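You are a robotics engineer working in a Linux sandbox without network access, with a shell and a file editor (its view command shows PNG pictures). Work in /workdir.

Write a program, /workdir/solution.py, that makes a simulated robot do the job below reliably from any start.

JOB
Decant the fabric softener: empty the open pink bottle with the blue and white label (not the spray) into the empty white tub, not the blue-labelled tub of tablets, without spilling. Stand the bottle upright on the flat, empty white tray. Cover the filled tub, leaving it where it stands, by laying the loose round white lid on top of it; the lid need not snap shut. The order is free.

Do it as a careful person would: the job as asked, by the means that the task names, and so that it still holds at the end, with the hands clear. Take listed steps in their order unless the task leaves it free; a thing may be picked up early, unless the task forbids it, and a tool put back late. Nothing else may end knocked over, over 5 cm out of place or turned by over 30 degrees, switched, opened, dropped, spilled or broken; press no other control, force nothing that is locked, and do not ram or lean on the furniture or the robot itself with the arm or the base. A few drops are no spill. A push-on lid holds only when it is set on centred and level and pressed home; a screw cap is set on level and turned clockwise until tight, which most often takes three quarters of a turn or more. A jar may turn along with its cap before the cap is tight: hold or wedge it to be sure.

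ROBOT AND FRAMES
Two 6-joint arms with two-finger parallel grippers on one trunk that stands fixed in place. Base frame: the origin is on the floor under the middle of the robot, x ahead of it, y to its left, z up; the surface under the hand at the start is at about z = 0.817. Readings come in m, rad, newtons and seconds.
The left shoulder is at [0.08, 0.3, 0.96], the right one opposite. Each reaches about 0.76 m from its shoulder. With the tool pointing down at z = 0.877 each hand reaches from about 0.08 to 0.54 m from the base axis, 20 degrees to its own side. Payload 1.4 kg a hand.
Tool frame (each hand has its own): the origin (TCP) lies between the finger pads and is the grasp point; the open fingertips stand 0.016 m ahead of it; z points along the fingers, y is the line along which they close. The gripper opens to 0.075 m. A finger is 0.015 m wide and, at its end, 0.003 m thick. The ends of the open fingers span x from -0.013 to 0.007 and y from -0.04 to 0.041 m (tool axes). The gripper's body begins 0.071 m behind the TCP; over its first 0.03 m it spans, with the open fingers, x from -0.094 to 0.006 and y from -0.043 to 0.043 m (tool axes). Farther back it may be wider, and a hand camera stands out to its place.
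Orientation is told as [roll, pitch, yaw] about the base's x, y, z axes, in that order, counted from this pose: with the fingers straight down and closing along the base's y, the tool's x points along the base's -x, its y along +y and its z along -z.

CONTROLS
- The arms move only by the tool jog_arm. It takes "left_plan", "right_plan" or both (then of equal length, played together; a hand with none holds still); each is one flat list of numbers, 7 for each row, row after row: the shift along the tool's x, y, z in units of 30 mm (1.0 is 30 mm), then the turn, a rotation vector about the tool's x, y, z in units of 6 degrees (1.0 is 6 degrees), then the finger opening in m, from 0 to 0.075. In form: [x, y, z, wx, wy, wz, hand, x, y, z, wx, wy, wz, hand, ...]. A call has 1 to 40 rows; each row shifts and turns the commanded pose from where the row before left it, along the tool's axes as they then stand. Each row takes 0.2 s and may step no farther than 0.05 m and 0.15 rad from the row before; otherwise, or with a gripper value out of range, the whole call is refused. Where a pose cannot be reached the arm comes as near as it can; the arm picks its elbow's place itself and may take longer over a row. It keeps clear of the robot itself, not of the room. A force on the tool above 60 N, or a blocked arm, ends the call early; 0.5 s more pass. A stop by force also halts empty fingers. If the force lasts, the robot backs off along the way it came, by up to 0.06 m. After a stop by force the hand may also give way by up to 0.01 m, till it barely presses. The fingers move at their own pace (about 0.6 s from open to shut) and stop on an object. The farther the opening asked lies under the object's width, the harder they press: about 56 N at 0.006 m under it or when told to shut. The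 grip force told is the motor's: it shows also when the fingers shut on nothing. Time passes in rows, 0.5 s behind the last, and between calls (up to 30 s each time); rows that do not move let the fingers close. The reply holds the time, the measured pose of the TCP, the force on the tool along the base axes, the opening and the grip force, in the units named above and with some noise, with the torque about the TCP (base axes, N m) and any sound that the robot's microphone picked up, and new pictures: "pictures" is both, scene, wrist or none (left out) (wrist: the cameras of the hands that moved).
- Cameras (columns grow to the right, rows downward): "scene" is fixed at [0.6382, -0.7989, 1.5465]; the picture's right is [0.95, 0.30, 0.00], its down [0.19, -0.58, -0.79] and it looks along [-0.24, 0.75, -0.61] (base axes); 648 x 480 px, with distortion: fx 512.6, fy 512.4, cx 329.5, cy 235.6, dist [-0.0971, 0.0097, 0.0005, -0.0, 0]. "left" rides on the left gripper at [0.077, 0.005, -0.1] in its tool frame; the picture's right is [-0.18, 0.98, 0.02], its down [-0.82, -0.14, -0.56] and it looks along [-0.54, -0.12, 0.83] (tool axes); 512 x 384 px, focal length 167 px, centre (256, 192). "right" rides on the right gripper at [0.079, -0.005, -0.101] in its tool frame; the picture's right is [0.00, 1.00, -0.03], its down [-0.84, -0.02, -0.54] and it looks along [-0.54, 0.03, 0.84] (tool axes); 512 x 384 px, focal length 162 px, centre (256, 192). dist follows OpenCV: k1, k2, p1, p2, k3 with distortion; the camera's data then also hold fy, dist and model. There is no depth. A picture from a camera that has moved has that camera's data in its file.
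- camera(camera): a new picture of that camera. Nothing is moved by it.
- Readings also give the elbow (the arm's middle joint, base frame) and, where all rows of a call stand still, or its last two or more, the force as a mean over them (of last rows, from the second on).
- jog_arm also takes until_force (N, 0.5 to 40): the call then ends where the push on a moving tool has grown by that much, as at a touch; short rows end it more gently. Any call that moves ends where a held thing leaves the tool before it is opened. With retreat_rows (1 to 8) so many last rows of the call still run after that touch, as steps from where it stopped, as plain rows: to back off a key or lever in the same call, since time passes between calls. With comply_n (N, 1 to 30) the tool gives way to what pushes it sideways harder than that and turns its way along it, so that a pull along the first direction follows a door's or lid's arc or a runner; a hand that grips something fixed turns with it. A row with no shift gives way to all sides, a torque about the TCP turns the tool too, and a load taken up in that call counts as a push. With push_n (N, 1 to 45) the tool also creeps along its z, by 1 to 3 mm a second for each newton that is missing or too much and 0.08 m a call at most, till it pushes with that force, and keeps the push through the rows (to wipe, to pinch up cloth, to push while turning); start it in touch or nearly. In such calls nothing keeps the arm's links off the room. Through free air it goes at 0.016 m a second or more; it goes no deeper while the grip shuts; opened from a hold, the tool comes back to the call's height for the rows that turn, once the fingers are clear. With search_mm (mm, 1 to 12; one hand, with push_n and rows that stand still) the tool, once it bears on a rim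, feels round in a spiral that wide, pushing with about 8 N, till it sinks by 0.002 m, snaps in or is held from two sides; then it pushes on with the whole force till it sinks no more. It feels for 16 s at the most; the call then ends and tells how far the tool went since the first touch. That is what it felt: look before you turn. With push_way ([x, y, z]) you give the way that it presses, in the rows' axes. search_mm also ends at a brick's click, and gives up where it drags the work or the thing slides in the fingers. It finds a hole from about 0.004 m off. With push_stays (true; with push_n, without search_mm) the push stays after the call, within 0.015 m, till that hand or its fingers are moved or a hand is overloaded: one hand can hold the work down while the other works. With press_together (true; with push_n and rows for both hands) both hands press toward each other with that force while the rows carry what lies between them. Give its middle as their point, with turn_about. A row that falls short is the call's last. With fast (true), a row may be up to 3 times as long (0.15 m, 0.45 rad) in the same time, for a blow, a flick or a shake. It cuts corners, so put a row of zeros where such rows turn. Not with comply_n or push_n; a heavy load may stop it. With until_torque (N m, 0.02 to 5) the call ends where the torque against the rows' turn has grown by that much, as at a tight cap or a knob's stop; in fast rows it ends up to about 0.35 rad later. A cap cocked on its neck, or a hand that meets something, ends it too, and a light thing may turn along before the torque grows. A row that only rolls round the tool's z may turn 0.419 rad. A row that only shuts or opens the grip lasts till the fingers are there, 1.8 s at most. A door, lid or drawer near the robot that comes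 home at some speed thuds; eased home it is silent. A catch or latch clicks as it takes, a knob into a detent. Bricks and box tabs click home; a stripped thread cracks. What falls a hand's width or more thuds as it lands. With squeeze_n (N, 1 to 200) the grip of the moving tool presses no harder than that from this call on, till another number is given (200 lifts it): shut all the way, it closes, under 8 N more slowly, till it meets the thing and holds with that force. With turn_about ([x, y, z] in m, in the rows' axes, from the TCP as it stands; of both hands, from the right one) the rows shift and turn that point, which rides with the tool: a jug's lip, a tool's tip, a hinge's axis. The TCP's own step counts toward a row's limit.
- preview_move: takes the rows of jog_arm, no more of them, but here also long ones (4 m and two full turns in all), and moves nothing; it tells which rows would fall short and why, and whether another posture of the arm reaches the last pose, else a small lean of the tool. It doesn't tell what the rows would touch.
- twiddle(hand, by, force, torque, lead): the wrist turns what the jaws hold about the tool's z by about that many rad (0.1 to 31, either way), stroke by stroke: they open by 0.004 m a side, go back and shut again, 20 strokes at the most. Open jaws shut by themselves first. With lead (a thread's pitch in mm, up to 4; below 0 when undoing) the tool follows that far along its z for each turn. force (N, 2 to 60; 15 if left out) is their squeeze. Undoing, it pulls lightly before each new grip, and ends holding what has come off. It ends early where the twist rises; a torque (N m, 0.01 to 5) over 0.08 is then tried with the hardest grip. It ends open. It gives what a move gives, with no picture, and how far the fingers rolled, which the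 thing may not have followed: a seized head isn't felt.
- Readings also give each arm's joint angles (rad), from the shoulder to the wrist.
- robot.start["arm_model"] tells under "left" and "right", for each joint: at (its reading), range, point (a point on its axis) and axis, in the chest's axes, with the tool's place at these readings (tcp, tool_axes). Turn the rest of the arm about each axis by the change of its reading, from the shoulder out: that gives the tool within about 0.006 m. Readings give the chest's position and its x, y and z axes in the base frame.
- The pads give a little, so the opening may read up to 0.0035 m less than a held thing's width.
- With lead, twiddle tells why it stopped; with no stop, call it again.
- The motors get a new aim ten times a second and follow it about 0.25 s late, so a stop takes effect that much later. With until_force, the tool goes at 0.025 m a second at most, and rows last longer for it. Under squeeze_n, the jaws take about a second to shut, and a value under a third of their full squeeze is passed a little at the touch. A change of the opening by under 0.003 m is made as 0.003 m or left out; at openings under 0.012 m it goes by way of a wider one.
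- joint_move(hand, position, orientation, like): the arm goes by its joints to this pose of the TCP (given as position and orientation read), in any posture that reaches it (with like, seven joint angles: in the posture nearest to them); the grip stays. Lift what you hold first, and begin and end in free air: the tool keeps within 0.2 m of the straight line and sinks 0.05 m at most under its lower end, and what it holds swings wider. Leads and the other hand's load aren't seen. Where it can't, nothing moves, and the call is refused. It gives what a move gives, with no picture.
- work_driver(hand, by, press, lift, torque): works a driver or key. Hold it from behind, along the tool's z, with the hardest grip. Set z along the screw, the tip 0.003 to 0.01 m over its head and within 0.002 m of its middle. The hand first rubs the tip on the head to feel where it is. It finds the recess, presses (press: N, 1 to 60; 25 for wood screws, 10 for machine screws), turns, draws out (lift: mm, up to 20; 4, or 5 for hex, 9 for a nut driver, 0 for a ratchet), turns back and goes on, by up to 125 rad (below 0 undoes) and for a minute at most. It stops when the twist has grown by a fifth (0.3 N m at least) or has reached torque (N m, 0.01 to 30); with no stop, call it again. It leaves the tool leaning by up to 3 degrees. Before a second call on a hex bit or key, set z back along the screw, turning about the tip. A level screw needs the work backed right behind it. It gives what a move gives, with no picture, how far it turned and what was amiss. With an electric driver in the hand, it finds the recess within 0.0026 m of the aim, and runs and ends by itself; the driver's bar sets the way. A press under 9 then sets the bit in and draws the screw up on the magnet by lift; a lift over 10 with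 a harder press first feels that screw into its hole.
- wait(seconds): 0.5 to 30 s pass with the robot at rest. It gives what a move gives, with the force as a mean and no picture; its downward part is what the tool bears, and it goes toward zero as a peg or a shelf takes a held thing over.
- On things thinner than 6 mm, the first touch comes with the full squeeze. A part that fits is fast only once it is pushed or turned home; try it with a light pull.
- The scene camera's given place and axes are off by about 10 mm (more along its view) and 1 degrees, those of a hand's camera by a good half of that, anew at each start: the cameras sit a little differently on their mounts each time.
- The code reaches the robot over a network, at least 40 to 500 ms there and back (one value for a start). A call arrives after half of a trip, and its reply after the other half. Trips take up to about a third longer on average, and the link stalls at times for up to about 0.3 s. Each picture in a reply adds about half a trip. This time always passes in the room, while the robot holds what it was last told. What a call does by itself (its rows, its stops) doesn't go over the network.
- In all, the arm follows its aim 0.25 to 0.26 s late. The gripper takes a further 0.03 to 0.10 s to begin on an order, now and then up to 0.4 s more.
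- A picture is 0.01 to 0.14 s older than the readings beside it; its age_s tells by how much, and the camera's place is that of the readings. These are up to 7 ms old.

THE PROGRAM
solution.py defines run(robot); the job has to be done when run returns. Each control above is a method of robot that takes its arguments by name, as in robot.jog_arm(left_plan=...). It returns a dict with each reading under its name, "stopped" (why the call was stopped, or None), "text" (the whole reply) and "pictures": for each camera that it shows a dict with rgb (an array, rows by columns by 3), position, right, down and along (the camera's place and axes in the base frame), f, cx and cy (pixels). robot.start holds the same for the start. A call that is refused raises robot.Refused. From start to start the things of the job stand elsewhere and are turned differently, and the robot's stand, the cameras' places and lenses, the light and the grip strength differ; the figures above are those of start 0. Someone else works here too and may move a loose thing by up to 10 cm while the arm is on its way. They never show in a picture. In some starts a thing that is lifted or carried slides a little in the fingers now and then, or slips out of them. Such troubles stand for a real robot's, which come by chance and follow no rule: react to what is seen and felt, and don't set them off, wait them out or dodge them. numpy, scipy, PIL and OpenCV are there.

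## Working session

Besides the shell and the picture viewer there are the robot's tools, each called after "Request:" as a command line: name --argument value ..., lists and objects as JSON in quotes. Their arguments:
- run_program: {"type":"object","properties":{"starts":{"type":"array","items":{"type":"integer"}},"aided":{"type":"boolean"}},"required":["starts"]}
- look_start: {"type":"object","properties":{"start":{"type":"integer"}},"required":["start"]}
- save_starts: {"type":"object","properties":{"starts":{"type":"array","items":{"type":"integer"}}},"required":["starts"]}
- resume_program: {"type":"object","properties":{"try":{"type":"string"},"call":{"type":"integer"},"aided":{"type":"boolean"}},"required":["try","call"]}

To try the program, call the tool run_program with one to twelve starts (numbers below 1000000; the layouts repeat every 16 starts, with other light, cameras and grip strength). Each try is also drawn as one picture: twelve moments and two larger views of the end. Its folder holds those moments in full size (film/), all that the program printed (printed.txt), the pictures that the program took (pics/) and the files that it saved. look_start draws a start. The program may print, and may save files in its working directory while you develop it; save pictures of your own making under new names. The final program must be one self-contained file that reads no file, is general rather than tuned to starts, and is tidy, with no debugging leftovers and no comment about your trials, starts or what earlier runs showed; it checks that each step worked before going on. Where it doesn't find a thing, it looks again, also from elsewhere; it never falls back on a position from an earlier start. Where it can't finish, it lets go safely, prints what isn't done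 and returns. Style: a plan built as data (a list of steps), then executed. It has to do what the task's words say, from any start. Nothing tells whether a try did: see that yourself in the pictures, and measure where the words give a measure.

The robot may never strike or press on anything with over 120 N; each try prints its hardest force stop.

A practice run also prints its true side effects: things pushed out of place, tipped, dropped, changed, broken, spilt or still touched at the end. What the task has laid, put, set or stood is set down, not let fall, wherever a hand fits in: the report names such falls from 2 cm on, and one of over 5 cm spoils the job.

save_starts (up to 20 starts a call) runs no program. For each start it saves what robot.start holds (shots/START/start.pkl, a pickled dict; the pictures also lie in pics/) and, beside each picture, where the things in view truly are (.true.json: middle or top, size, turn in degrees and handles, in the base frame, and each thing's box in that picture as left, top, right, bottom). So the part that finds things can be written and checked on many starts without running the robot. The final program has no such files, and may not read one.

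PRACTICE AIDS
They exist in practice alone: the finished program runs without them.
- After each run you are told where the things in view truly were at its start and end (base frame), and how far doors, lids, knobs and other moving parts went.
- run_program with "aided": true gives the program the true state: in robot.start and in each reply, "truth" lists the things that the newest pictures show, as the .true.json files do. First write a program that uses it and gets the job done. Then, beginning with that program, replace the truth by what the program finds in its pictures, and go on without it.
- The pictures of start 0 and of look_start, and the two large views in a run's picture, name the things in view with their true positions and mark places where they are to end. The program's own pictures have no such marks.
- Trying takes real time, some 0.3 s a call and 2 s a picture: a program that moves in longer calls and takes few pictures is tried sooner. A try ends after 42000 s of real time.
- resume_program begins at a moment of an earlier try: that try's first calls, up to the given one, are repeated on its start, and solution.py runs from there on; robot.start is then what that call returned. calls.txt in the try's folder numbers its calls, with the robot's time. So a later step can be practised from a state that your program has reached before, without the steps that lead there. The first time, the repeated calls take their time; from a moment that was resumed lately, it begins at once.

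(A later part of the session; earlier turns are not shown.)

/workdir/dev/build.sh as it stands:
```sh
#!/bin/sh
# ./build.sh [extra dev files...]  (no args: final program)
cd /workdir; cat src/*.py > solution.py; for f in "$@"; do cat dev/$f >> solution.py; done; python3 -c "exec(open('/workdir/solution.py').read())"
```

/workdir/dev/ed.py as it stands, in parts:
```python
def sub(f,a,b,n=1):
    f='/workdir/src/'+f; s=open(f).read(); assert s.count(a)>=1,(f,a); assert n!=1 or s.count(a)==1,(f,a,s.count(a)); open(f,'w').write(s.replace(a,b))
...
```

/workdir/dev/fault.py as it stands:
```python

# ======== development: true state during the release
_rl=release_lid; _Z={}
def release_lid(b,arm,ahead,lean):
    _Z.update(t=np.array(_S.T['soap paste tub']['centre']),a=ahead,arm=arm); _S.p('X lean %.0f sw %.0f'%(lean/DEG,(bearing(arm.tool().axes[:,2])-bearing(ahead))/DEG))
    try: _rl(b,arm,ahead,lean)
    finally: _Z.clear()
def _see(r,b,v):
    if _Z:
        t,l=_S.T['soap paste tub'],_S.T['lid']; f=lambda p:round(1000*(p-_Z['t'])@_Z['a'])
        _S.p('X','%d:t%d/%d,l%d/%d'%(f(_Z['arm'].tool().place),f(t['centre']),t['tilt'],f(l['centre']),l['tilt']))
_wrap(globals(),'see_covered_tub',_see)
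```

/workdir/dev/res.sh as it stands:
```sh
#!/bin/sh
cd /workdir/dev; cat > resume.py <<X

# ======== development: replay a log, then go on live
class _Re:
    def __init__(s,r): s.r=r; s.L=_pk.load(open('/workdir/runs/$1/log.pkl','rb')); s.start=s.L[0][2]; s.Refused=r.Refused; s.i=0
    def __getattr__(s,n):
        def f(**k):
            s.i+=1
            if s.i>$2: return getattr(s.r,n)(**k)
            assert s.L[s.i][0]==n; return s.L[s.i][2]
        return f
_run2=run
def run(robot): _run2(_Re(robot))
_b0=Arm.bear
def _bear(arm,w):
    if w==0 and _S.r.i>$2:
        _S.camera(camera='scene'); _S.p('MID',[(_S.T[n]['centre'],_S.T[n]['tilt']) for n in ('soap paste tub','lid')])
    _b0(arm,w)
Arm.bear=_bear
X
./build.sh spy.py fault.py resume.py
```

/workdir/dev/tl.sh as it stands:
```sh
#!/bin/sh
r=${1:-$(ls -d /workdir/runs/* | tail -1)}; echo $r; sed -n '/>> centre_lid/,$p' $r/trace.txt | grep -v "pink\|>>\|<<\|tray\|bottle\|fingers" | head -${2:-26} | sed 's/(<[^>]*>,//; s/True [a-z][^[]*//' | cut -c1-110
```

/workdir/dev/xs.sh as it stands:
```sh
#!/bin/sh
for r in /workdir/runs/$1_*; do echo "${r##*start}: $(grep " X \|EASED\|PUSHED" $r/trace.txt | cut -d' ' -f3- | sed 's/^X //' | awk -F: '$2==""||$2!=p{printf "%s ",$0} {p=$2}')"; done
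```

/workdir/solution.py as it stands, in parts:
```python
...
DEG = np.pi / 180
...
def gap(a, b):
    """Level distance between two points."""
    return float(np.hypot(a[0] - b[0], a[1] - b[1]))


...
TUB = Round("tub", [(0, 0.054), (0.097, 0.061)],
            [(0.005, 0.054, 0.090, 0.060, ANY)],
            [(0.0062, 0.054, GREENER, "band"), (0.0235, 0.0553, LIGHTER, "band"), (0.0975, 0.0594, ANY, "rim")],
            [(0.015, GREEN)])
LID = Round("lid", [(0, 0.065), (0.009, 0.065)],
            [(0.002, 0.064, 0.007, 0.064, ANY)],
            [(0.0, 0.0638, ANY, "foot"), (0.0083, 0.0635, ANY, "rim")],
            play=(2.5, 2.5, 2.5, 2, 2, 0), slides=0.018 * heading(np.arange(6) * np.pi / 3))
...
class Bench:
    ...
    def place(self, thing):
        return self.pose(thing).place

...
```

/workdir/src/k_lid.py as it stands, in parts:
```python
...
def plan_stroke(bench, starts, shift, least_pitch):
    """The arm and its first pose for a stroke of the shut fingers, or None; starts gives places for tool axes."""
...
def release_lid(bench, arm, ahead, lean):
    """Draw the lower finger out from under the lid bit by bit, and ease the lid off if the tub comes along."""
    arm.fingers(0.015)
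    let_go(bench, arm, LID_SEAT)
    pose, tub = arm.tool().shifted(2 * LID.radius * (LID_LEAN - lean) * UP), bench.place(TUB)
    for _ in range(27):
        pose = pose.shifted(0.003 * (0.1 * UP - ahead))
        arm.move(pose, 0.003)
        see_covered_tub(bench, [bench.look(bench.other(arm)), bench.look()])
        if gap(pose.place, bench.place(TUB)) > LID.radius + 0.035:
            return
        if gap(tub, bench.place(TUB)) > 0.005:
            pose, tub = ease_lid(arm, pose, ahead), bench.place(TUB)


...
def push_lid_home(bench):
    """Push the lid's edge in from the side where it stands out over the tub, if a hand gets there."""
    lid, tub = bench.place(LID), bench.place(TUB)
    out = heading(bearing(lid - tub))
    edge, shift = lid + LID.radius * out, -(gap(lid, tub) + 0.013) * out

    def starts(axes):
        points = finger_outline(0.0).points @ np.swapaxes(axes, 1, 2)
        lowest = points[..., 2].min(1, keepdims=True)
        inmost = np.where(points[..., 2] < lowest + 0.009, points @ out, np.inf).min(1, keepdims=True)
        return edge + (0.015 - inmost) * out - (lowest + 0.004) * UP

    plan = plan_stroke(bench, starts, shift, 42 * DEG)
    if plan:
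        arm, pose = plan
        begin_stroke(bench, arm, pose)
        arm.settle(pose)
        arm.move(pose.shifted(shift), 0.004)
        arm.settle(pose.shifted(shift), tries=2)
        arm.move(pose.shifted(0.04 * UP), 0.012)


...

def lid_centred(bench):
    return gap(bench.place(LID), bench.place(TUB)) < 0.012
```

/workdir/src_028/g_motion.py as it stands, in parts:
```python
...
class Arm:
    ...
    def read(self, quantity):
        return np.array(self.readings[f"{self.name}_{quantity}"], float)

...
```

Request:
run_program --starts '[171,174,178,173,167,150]' --aided true

```text
start 171: the program ran to its end; ended at 270 s after 245 calls; force stops 0; side effects: none; picture: runs/032_start171/film.png
truly, at the start (base frame, m): pink softener bottle middle [0.703, 0.053, 0.923], turned -71.0 degrees; soap paste tub middle [0.596, -0.123, 0.877], turned -9.0 degrees; enamel soap tray middle [0.591, 0.259, 0.837], turned -116.0 degrees; lid middle [0.517, -0.278, 0.833], turned 178.0 degrees; jaw of peg tray one middle [0.799, 0.261, 0.838], turned to -0.0 degrees (shut 0.0, open 17.0); red clothes peg middle [0.809, 0.258, 0.838], turned -95.0 degrees; jaw of peg tray two middle [0.796, 0.17, 0.838], turned to -0.0 degrees (shut 0.0, open 17.0); beige clothes peg middle [0.806, 0.168, 0.838], turned -90.0 degrees; jaw of peg tray three middle [0.829, 0.26, 0.838], turned to -0.0 degrees (shut 0.0, open 17.0); green clothes peg middle [0.839, 0.257, 0.838], turned -92.0 degrees
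truly, at the end (base frame, m): pink softener bottle middle [0.592, 0.258, 0.927], turned -54.0 degrees; soap paste tub middle [0.585, -0.123, 0.877], turned -11.0 degrees; enamel soap tray middle [0.591, 0.259, 0.837], turned -116.0 degrees; lid middle [0.585, -0.122, 0.926], turned -169.0 degrees
truly, parts that move: jaw of peg tray one turns from 0 (shut) to 17 (open) degrees: -0 at the start, -0 to -0 on the way, -0 at the end; jaw of peg tray two turns from 0 (shut) to 17 (open) degrees: -0 at the start, -0 to -0 on the way, -0 at the end; jaw of peg tray three turns from 0 (shut) to 17 (open) degrees: -0 at the start, -0 to -0 on the way, -0 at the end; jaw of peg tray four turns from 0 (shut) to 17 (open) degrees: -0 at the start, -0 to -0 on the way, -0 at the end; jaw of peg tray six turns from 0 (shut) to 17 (open) degrees: -0 at the start, -0 to -0 on the way, -0 at the end; jaw of peg tray eight turns from 0 (shut) to 17 (open) degrees: -0 at the start, -0 to -0 on the way, -0 at the end; jaw of peg tray five turns from 0 (shut) to 17 (open) degrees: -0 at the start, -0 to -0 on the way, -0 at the end; right counter door turns from 0 (shut) to 105 (open) degrees: 0 at the start, 0 to 0 on the way, 0 at the end
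Done.

start 174: the program ran to its end; ended at 249 s after 240 calls; force stops 0; side effects: none; picture: runs/032_start174/film.png
truly, at the start (base frame, m): pink softener bottle middle [0.592, 0.048, 0.923], turned 49.0 degrees; soap paste tub middle [0.549, -0.187, 0.877], turned -5.0 degrees; enamel soap tray middle [0.653, 0.21, 0.837], turned 9.0 degrees; lid middle [0.496, -0.363, 0.834], turned 175.0 degrees; scrub brush middle [0.738, -0.22, 0.848], turned -153.0 degrees; blue soap bar middle [0.736, -0.053, 0.844], turned -123.0 degrees; jaw of peg tray one middle [0.811, 0.157, 0.838], turned to -0.0 degrees (shut 0.0, open 17.0); tablet drawer middle [0.739, 0.482, 0.658], slid to 0.0 (shut 0.0, open 0.368); red clothes peg middle [0.82, 0.154, 0.838], turned -99.0 degrees
truly, at the end (base frame, m): pink softener bottle middle [0.653, 0.21, 0.927], turned 66.0 degrees; soap paste tub middle [0.545, -0.188, 0.877], turned -5.0 degrees; enamel soap tray middle [0.653, 0.21, 0.837], turned 9.0 degrees; lid middle [0.547, -0.187, 0.929], turned -171.0 degrees
truly, parts that move: jaw of peg tray one turns from 0 (shut) to 17 (open) degrees: -0 at the start, -0 to -0 on the way, -0 at the end; tablet drawer slides from 0 (shut) to 368 (open) mm: 0 at the start, 0 to 0 on the way, 0 at the end; jaw of peg tray two turns from 0 (shut) to 17 (open) degrees: -0 at the start, -0 to -0 on the way, -0 at the end; jaw of peg tray four turns from 0 (shut) to 17 (open) degrees: -0 at the start, -0 to -0 on the way, -0 at the end; jaw of peg tray three turns from 0 (shut) to 17 (open) degrees: -0 at the start, -0 to -0 on the way, -0 at the end; jaw of peg tray six turns from 0 (shut) to 17 (open) degrees: -0 at the start, -0 to -0 on the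 way, -0 at the end; jaw of peg tray eight turns from 0 (shut) to 17 (open) degrees: -0 at the start, -0 to -0 on the way, -0 at the end; jaw of peg tray five turns from 0 (shut) to 17 (open) degrees: -0 at the start, -0 to -0 on the way, -0 at the end
Done.

start 178: the program ran to its end; ended at 308 s after 230 calls; force stops 0; side effects: none; picture: runs/032_start178/film.png
truly, at the start (base frame, m): pink softener bottle middle [0.675, 0.109, 0.921], turned 180.0 degrees; soap paste tub middle [0.634, -0.05, 0.875], turned -138.0 degrees; enamel soap tray middle [0.556, 0.273, 0.835], turned -169.0 degrees; lid middle [0.48, -0.302, 0.831], turned 176.0 degrees; scrub brush middle [0.728, -0.17, 0.846], turned -58.0 degrees; jaw of peg tray one middle [0.785, 0.224, 0.836], turned to -0.0 degrees (shut 0.0, open 17.0); red clothes peg middle [0.794, 0.221, 0.836], turned -98.0 degrees; jaw of peg tray two middle [0.778, 0.134, 0.836], turned to -0.0 degrees (shut 0.0, open 17.0); beige clothes peg middle [0.787, 0.132, 0.836], turned -93.0 degrees; jaw of peg tray three middle [0.815, 0.222, 0.836], turned to -0.0 degrees (shut 0.0, open 17.0); green clothes peg middle [0.823, 0.219, 0.836], turned -95.0 degrees; jaw of peg tray four middle [0.808, 0.132, 0.836], turned to -0.0 degrees (shut 0.0, open 17.0)
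truly, at the end (base frame, m): pink softener bottle middle [0.56, 0.273, 0.925], turned -167.0 degrees; soap paste tub middle [0.634, -0.05, 0.875], turned -138.0 degrees; enamel soap tray middle [0.556, 0.273, 0.835], turned -169.0 degrees; lid middle [0.634, -0.051, 0.924], turned -167.0 degrees
truly, parts that move: jaw of peg tray one turns from 0 (shut) to 17 (open) degrees: -0 at the start, -0 to -0 on the way, -0 at the end; jaw of peg tray two turns from 0 (shut) to 17 (open) degrees: -0 at the start, -0 to -0 on the way, -0 at the end; jaw of peg tray three turns from 0 (shut) to 17 (open) degrees: -0 at the start, -0 to -0 on the way, -0 at the end; jaw of peg tray four turns from 0 (shut) to 17 (open) degrees: -0 at the start, -0 to -0 on the way, -0 at the end; jaw of peg tray six turns from 0 (shut) to 17 (open) degrees: -0 at the start, -0 to -0 on the way, -0 at the end; jaw of peg tray eight turns from 0 (shut) to 17 (open) degrees: -0 at the start, -0 to -0 on the way, -0 at the end; jaw of peg tray five turns from 0 (shut) to 17 (open) degrees: -0 at the start, -0 to -0 on the way, -0 at the end; right counter door turns from 0 (shut) to 105 (open) degrees: 0 at the start, 0 to 0 on the way, 0 at the end
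Done.

start 173: the program ran to its end; ended at 351 s after 278 calls; force stops 0; side effects: none; picture: runs/032_start173/film.png
truly, at the start (base frame, m): pink softener bottle middle [0.534, 0.109, 0.908], turned 85.0 degrees; soap paste tub middle [0.59, -0.146, 0.863], turned -63.0 degrees; enamel soap tray middle [0.552, 0.286, 0.822], turned -112.0 degrees; lid middle [0.509, -0.332, 0.819], turned -178.0 degrees; scrub brush middle [0.726, -0.178, 0.833], turned -68.0 degrees; jaw of peg tray one middle [0.758, 0.222, 0.823], turned to -0.0 degrees (shut 0.0, open 17.0); red clothes peg middle [0.767, 0.22, 0.823], turned -92.0 degrees; jaw of peg tray three middle [0.787, 0.223, 0.823], turned to -0.0 degrees (shut 0.0, open 17.0); jaw of peg tray two middle [0.76, 0.132, 0.823], turned to -0.0 degrees (shut 0.0, open 17.0); green clothes peg middle [0.797, 0.221, 0.823], turned -89.0 degrees; beige clothes peg middle [0.77, 0.131, 0.823], turned -87.0 degrees; tablet drawer middle [0.646, 0.536, 0.643], slid to 0.0 (shut 0.0, open 0.368); jaw of peg tray four middle [0.79, 0.133, 0.823], turned to -0.0 degrees (shut 0.0, open 17.0); jaw of peg tray five middle [0.817, 0.224, 0.823], turned to -0.0 degrees (shut 0.0, open 17.0); blue soap bar middle [0.753, -0.054, 0.829], turned -57.0 degrees; peg tray middle [0.808, 0.177, 0.832], turned -88.0 degrees
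truly, at the end (base frame, m): pink softener bottle middle [0.553, 0.284, 0.912], turned 108.0 degrees; soap paste tub middle [0.59, -0.146, 0.863], turned -63.0 degrees; enamel soap tray middle [0.552, 0.286, 0.822], turned -112.0 degrees; lid middle [0.594, -0.147, 0.914], turned 119.0 degrees
truly, parts that move: jaw of peg tray one turns from 0 (shut) to 17 (open) degrees: -0 at the start, -0 to -0 on the way, -0 at the end; jaw of peg tray three turns from 0 (shut) to 17 (open) degrees: -0 at the start, -0 to -0 on the way, -0 at the end; jaw of peg tray two turns from 0 (shut) to 17 (open) degrees: -0 at the start, -0 to -0 on the way, -0 at the end; tablet drawer slides from 0 (shut) to 368 (open) mm: 0 at the start, 0 to 0 on the way, 0 at the end; jaw of peg tray four turns from 0 (shut) to 17 (open) degrees: -0 at the start, -0 to -0 on the way, -0 at the end; jaw of peg tray five turns from 0 (shut) to 17 (open) degrees: -0 at the start, -0 to -0 on the way, -0 at the end; jaw of peg tray six turns from 0 (shut) to 17 (open) degrees: -0 at the start, -0 to -0 on the way, -0 at the end; jaw of peg tray seven turns from 0 (shut) to 17 (open) degrees: -0 at the start, -0 to -0 on the way, -0 at the end
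Setback: the right arm stopped short (out of reach)
Done.

start 167: the program ran to its end; ended at 252 s after 237 calls; force stops 0; side effects: none; picture: runs/032_start167/film.png
truly, at the start (base frame, m): pink softener bottle middle [0.509, 0.081, 0.908], turned -67.0 degrees; soap paste tub middle [0.573, -0.097, 0.862], turned 92.0 degrees; enamel soap tray middle [0.54, 0.242, 0.822], turned -161.0 degrees; lid middle [0.523, -0.269, 0.819], turned -176.0 degrees; jaw of peg tray one middle [0.753, 0.293, 0.823], turned to -0.0 degrees (shut 0.0, open 17.0); red clothes peg middle [0.763, 0.291, 0.823], turned -90.0 degrees; jaw of peg tray two middle [0.759, 0.203, 0.823], turned to -0.0 degrees (shut 0.0, open 17.0); beige clothes peg middle [0.768, 0.202, 0.823], turned -85.0 degrees; jaw of peg tray three middle [0.783, 0.295, 0.823], turned to -0.0 degrees (shut 0.0, open 17.0); green clothes peg middle [0.792, 0.294, 0.823], turned -87.0 degrees; jaw of peg tray four middle [0.789, 0.205, 0.823], turned to -0.0 degrees (shut 0.0, open 17.0); peg tray middle [0.805, 0.249, 0.831], turned -86.0 degrees; blue soap bar middle [0.736, 0.065, 0.829], turned -93.0 degrees; yellow clothes peg middle [0.798, 0.203, 0.823], turned -89.0 degrees; jaw of peg tray five middle [0.813, 0.297, 0.823], turned to -0.0 degrees (shut 0.0, open 17.0); red clothes peg middle [0.822, 0.296, 0.823], turned -84.0 degrees
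truly, at the end (base frame, m): pink softener bottle middle [0.545, 0.24, 0.912], turned -49.0 degrees; soap paste tub middle [0.572, -0.098, 0.862], turned 91.0 degrees; enamel soap tray middle [0.54, 0.242, 0.822], turned -161.0 degrees; lid middle [0.573, -0.098, 0.911], turned -161.0 degrees
truly, parts that move: jaw of peg tray one turns from 0 (shut) to 17 (open) degrees: -0 at the start, -0 to -0 on the way, -0 at the end; jaw of peg tray two turns from 0 (shut) to 17 (open) degrees: -0 at the start, -0 to -0 on the way, -0 at the end; jaw of peg tray three turns from 0 (shut) to 17 (open) degrees: -0 at the start, -0 to -0 on the way, -0 at the end; jaw of peg tray four turns from 0 (shut) to 17 (open) degrees: -0 at the start, -0 to -0 on the way, -0 at the end; jaw of peg tray five turns from 0 (shut) to 17 (open) degrees: -0 at the start, -0 to -0 on the way, -0 at the end; jaw of peg tray six turns from 0 (shut) to 17 (open) degrees: -0 at the start, -0 to -0 on the way, -0 at the end; jaw of peg tray eight turns from 0 (shut) to 17 (open) degrees: -0 at the start, -0 to -0 on the way, -0 at the end; right counter door turns from 0 (shut) to 105 (open) degrees: 0 at the start, 0 to 0 on the way, 0 at the end
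Done.

start 150: the program ran to its end; ended at 305 s after 232 calls; force stops 0; side effects: none; picture: runs/032_start150/film.png
truly, at the start (base frame, m): pink softener bottle middle [0.656, 0.155, 0.908], turned -89.0 degrees; soap paste tub middle [0.573, -0.022, 0.862], turned 163.0 degrees; enamel soap tray middle [0.552, 0.406, 0.822], turned -172.0 degrees; lid middle [0.515, -0.263, 0.818], turned -175.0 degrees; jaw of peg tray one middle [0.735, 0.304, 0.823], turned to -0.0 degrees (shut 0.0, open 17.0); red clothes peg middle [0.744, 0.303, 0.823], turned -89.0 degrees; jaw of peg tray two middle [0.742, 0.214, 0.823], turned to -0.0 degrees (shut 0.0, open 17.0); beige clothes peg middle [0.751, 0.213, 0.823], turned -84.0 degrees; jaw of peg tray three middle [0.764, 0.307, 0.823], turned to -0.0 degrees (shut 0.0, open 17.0); green clothes peg middle [0.774, 0.305, 0.823], turned -86.0 degrees; jaw of peg tray four middle [0.772, 0.217, 0.823], turned to -0.0 degrees (shut 0.0, open 17.0); peg tray middle [0.787, 0.261, 0.831], turned -85.0 degrees; yellow clothes peg middle [0.781, 0.215, 0.823], turned -88.0 degrees; jaw of peg tray five middle [0.794, 0.309, 0.823], turned to -0.0 degrees (shut 0.0, open 17.0); red clothes peg middle [0.804, 0.308, 0.823], turned -83.0 degrees; jaw of peg tray six middle [0.802, 0.219, 0.823], turned to -0.0 degrees (shut 0.0, open 17.0)
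truly, at the end (base frame, m): pink softener bottle middle [0.549, 0.406, 0.912], turned -63.0 degrees; soap paste tub middle [0.572, -0.023, 0.862], turned 163.0 degrees; enamel soap tray middle [0.552, 0.406, 0.822], turned -172.0 degrees; lid middle [0.572, -0.023, 0.911], turned -161.0 degrees
truly, parts that move: jaw of peg tray one turns from 0 (shut) to 17 (open) degrees: -0 at the start, -0 to -0 on the way, -0 at the end; jaw of peg tray two turns from 0 (shut) to 17 (open) degrees: -0 at the start, -0 to -0 on the way, -0 at the end; jaw of peg tray three turns from 0 (shut) to 17 (open) degrees: -0 at the start, -0 to -0 on the way, -0 at the end; jaw of peg tray four turns from 0 (shut) to 17 (open) degrees: -0 at the start, -0 to -0 on the way, -0 at the end; jaw of peg tray five turns from 0 (shut) to 17 (open) degrees: -0 at the start, -0 to -0 on the way, -0 at the end; jaw of peg tray six turns from 0 (shut) to 17 (open) degrees: -0 at the start, -0 to -0 on the way, -0 at the end; jaw of peg tray eight turns from 0 (shut) to 17 (open) degrees: -0 at the start, -0 to -0 on the way, -0 at the end; jaw of peg tray seven turns from 0 (shut) to 17 (open) degrees: -0 at the start, -0 to -0 on the way, -0 at the end
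Done.
```

```bash
cd /workdir; dev/xs.sh 032
```

```text
150: lean 8 sw 40 -57:t0/0,l0/7 -72:t0/0,l1/8 -76:t0/0,l0/0 
167: lean 8 sw 40 -59:t0/0,l1/8 -62:t0/0,l1/7 -70:t0/0,l1/8 -73:t0/0,l1/9 -76:t0/0,l1/7 -79:t0/0,l1/0 
171: lean 8 sw 39 -59:t-2/0,l-2/8 -63:t-7/0,l-7/8 EASED -67:t-8/0,l-9/8 -79:t-8/0,l-9/7 -86:t-9/0,l-9/0 
173: lean 10 sw 36 -59:t0/0,l2/10 -62:t0/0,l2/9 -65:t0/0,l2/8 -68:t0/0,l1/8 -70:t0/0,l1/7 -75:t0/0,l2/8 -78:t0/0,l3/12 -80:t0/0,l3/4 
174: lean 8 sw 36 -57:t-1/0,l0/8 -59:t-1/0,l1/9 -61:t-1/0,l1/11 -65:t-1/0,l1/8 -68:t-1/0,l1/9 -71:t-1/0,l1/10 -73:t-1/0,l1/9 -78:t-1/0,l1/3 
178: lean 8 sw 39 -56:t0/0,l1/7 -63:t0/0,l0/6 -73:t0/0,l0/7 -80:t0/0,l0/0 
```

```bash
cd /workdir; grep -B7 -A12 SETBACK runs/032_start173/trace.txt | grep -v "tray\|locate bottle" | cut -c1-200; for s in 022_start128 022_start135 022_start137 024_start140; do sed -n '/>> centre_lid/,$p' runs/$s/trace.txt | grep -m1 fingers; done; python3 - <<'E'
import glob,re,numpy as np
for f in sorted(glob.glob('runs/032_*/trace.txt')):
    t=open(f).read().split('X lean')[-1].split('>> lid_on_tub')[0]
    e=np.array([x.split() for x in re.findall(r'locate tub True.*err \[(.*?)\]',t)],float)[:,:2]; print(len(e),np.hypot(*(e-e[0]).T).max().round(1),end='; ')
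E
```

```text
179 236.1 settle right 1.4 w 0.1 room 0.20
180 238.7 fingers right 0.009 [ 0.452 -0.332  0.826] az 39 pitch 7 31.2
184 241.2 hold True r0.86/0.6X l0.76/0.9X s0.77/0.9 r0.86/0.6 l0.76/0.9 [ 0.5   -0.332  0.863] tilt 19.0 err [-1. -2.  3.] ttilt 21 tcp in thing [-53.   3.   6.] [-0.08  0.98  0.16] op 0.0086
184 241.2 >> lid_lifted
184 241.2 << lid_lifted True
184 241.2 >> lay_lid
187 247.6 locate tub True s0.70/1.0 l0.79/1.0 [ 0.592 -0.145  0.863] tilt 0.0 err [2. 1. 0.] ttilt 0
188 253.7 SETBACK the right arm stopped short (out of reach)
188 253.7 >> secure_loads
192 254.9 hold True r0.90/0.6 l0.74/0.4 s0.59/0.9X s0.59/0.9 r0.90/0.6X [ 0.592 -0.16   0.959] tilt 7.5 err [-3.  3.  3.] ttilt 9 tcp in thing [-54.   2.   6.] [-0.07  0.98  0.16] op 0.0086
192 254.9 >> withdraw
192 254.9 >> survey
196 259.5 locate tub True r0.66/0.9 s0.78/0.5 l0.76/0.6 [ 0.592 -0.144  0.864] tilt 0.0 err [2. 2. 1.] ttilt 0
196 259.5 >> draw_lid_out
196 259.5 >> lid_at_hand
196 259.5 << lid_at_hand True
196 259.5 >> take_lid
196 259.5 >> lid_lifted
194 254.8 fingers right 0.0 [ 0.597 -0.046  0.95 ] az 27 pitch 50 10.3
210 255.6 fingers right 0.0 [ 0.65  -0.141  0.945] az 21 pitch 49 13.2
205 333.6 fingers left 0.0 [0.621 0.063 0.952] az -30 pitch 46 10.3
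199 287.5 fingers right 0.0 [ 0.656 -0.057  0.948] az 45 pitch 34 10.3
15 0.0; 15 0.0; 17 1.4; 16 0.0; 15 0.0; 15 0.0; 
```

```bash
cd /workdir/dev; python3 - <<'E'
from ed import *
import re
sub('k_lid.py','if gap(tub, bench.place(TUB)) > 0.005:','if gap(tub, bench.place(TUB)) > 0.003:')
sub('k_lid.py','plan_stroke(bench, starts, shift, 42 * DEG)','plan_stroke(bench, starts, shift, 45 * DEG)')
sub('k_lid.py','''def lid_centred(bench):
    return gap(bench.place(LID), bench.place(TUB)) < 0.012''','''def lid_centred(bench):
    """The lid reaches over the tub's mouth all round."""
    return gap(bench.place(LID), bench.place(TUB)) < 0.007''')
old=re.search(r'^def release_lid.*?(?=^def )',open('../src_028/k_lid.py').read(),re.S|re.M).group(0)
s=open('../runs/029_start135/solution.py').read()
open('fault.py','w').write('\n'+old+s[s.index('# ======== development: injected faults'):])
E
./res.sh 029_start135 200
```

```text
(no output)
```

Request:
resume_program --try "029_start135" --call 200 --aided true

```text
start 135: the program ran to its end; ended at 305 s after 23 calls; force stops 0; side effects: none; picture: runs/033_start135/film.png
truly, at the start (base frame, m): pink softener bottle middle [0.509, 0.081, 0.908], turned -67.0 degrees; soap paste tub middle [0.573, -0.097, 0.862], turned 92.0 degrees; enamel soap tray middle [0.54, 0.242, 0.822], turned -161.0 degrees; lid middle [0.523, -0.269, 0.819], turned -176.0 degrees; jaw of peg tray one middle [0.753, 0.293, 0.823], turned to -0.0 degrees (shut 0.0, open 17.0); red clothes peg middle [0.763, 0.291, 0.823], turned -90.0 degrees; jaw of peg tray two middle [0.759, 0.203, 0.823], turned to -0.0 degrees (shut 0.0, open 17.0); beige clothes peg middle [0.768, 0.202, 0.823], turned -85.0 degrees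; jaw of peg tray three middle [0.783, 0.295, 0.823], turned to -0.0 degrees (shut 0.0, open 17.0); green clothes peg middle [0.792, 0.294, 0.823], turned -87.0 degrees; jaw of peg tray four middle [0.789, 0.205, 0.823], turned to -0.0 degrees (shut 0.0, open 17.0); peg tray middle [0.805, 0.249, 0.831], turned -86.0 degrees; blue soap bar middle [0.736, 0.065, 0.829], turned -93.0 degrees; yellow clothes peg middle [0.798, 0.203, 0.823], turned -89.0 degrees; jaw of peg tray five middle [0.813, 0.297, 0.823], turned to -0.0 degrees (shut 0.0, open 17.0); red clothes peg middle [0.822, 0.296, 0.823], turned -84.0 degrees
truly, at the end (base frame, m): pink softener bottle middle [0.543, 0.239, 0.912], turned -52.0 degrees; soap paste tub middle [0.571, -0.097, 0.862], turned 91.0 degrees; enamel soap tray middle [0.54, 0.242, 0.822], turned -161.0 degrees; lid middle [0.571, -0.097, 0.911], turned -164.0 degrees
truly, parts that move: jaw of peg tray one turns from 0 (shut) to 17 (open) degrees: -0 at the start, -0 to -0 on the way, -0 at the end; jaw of peg tray two turns from 0 (shut) to 17 (open) degrees: -0 at the start, -0 to -0 on the way, -0 at the end; jaw of peg tray three turns from 0 (shut) to 17 (open) degrees: -0 at the start, -0 to -0 on the way, -0 at the end; jaw of peg tray four turns from 0 (shut) to 17 (open) degrees: -0 at the start, -0 to -0 on the way, -0 at the end; jaw of peg tray five turns from 0 (shut) to 17 (open) degrees: -0 at the start, -0 to -0 on the way, -0 at the end; jaw of peg tray six turns from 0 (shut) to 17 (open) degrees: -0 at the start, -0 to -0 on the way, -0 at the end; jaw of peg tray eight turns from 0 (shut) to 17 (open) degrees: -0 at the start, -0 to -0 on the way, -0 at the end; right counter door turns from 0 (shut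) to 105 (open) degrees: 0 at the start, 0 to 0 on the way, 0 at the end
Done.
```

```bash
cd /workdir; dev/tl.sh "" 9; dev/res.sh 029_start139 220
```

```text
/workdir/runs/033_start135
200 244.6 locate tub [ 0.573 -0.099  0.862] tilt 0.0 err [ 1. -2. -0.] ttilt 0
200 244.6 locate lid [ 0.58  -0.103  0.912] tilt 5.4 err [ 0. -0. -2.] ttilt 5
203 277.1 locate lid [ 0.581 -0.104  0.912] tilt 5.1 err [ 1. -1. -2.] ttilt 5
207 286.2 settle right 1.4 w -0.7 room 0.37
210 290.9 settle right 0.9 w 0.5 room 0.56
211 292.9 PUSHED
214 295.1 locate tub [ 0.572 -0.098  0.862] tilt 0.0 err [ 1. -1.  0.] ttilt 0
214 295.1 locate lid [ 0.571 -0.097  0.912] tilt 0.5 err [ 0. -0.  1.] ttilt 0
223 302.0 locate tub [ 0.572 -0.098  0.862] tilt 0.0 err [ 1. -1. -0.] ttilt 0
```

Request:
resume_program --try "029_start139" --call 220 --aided true

```text
start 139: the program ran to its end; ended at 399 s after 21 calls; force stops 0; side effects: none; picture: runs/034_start139/film.png
truly, at the start (base frame, m): pink softener bottle middle [0.703, 0.053, 0.923], turned -71.0 degrees; soap paste tub middle [0.596, -0.123, 0.877], turned -9.0 degrees; enamel soap tray middle [0.591, 0.259, 0.837], turned -116.0 degrees; lid middle [0.517, -0.278, 0.833], turned 178.0 degrees; jaw of peg tray one middle [0.799, 0.261, 0.838], turned to -0.0 degrees (shut 0.0, open 17.0); red clothes peg middle [0.809, 0.258, 0.838], turned -95.0 degrees; jaw of peg tray two middle [0.796, 0.17, 0.838], turned to -0.0 degrees (shut 0.0, open 17.0); beige clothes peg middle [0.806, 0.168, 0.838], turned -90.0 degrees; jaw of peg tray three middle [0.829, 0.26, 0.838], turned to -0.0 degrees (shut 0.0, open 17.0); green clothes peg middle [0.839, 0.257, 0.838], turned -92.0 degrees
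truly, at the end (base frame, m): pink softener bottle middle [0.596, 0.257, 0.927], turned -54.0 degrees; soap paste tub middle [0.595, -0.124, 0.877], turned -11.0 degrees; enamel soap tray middle [0.591, 0.259, 0.837], turned -116.0 degrees; lid middle [0.595, -0.125, 0.926], turned -173.0 degrees
truly, parts that move: jaw of peg tray one turns from 0 (shut) to 17 (open) degrees: -0 at the start, -0 to -0 on the way, -0 at the end; jaw of peg tray two turns from 0 (shut) to 17 (open) degrees: -0 at the start, -0 to -0 on the way, -0 at the end; jaw of peg tray three turns from 0 (shut) to 17 (open) degrees: -0 at the start, -0 to -0 on the way, -0 at the end; jaw of peg tray four turns from 0 (shut) to 17 (open) degrees: -0 at the start, -0 to -0 on the way, -0 at the end; jaw of peg tray six turns from 0 (shut) to 17 (open) degrees: -0 at the start, -0 to -0 on the way, -0 at the end; jaw of peg tray eight turns from 0 (shut) to 17 (open) degrees: -0 at the start, -0 to -0 on the way, -0 at the end
Done.
```

```bash
cd /workdir; dev/tl.sh "" 9; dev/build.sh
```

```text
/workdir/runs/034_start139
220 332.3 locate tub [ 0.597 -0.124  0.877] tilt 0.0 err [ 1. -0.  0.] ttilt 0
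220 332.3 locate lid [ 0.602 -0.132  0.928] tilt 8.7 err [-1.  0. -1.] ttilt 5
223 365.8 locate lid [ 0.602 -0.133  0.928] tilt 8.9 err [-1. -1. -1.] ttilt 5
226 375.6 settle right 0.6 w 0.5 room 0.37
228 379.7 settle right 1.0 w -0.5 room 0.52
229 382.0 PUSHED
232 384.5 locate tub [ 0.596 -0.123  0.878] tilt 0.0 err [1. 1. 1.] ttilt 0
232 384.5 locate lid [ 0.595 -0.123  0.928] tilt 0.1 err [-0.  2.  2.] ttilt 0
241 392.9 locate tub [ 0.597 -0.123  0.877] tilt 0.0 err [2. 1. 0.] ttilt 0
```

```bash
cd /workdir && wc -l solution.py && awk 'length>120' solution.py | wc -l; grep -ci "pickle\|truth\|spy" solution.py; grep -n "open(\|imwrite\|np.save\|np.load" solution.py; python3 -m pyflakes solution.py 2>&1 | head; ls
```

```text
1803 solution.py
0
0
python3.13: No module named pyflakes
dev
final_ctx6.py
final_ctx6b.py
pics
runs
shots
solution.py
src
src_026
src_028
src_ctx4
src_ctx5
start0
v
```

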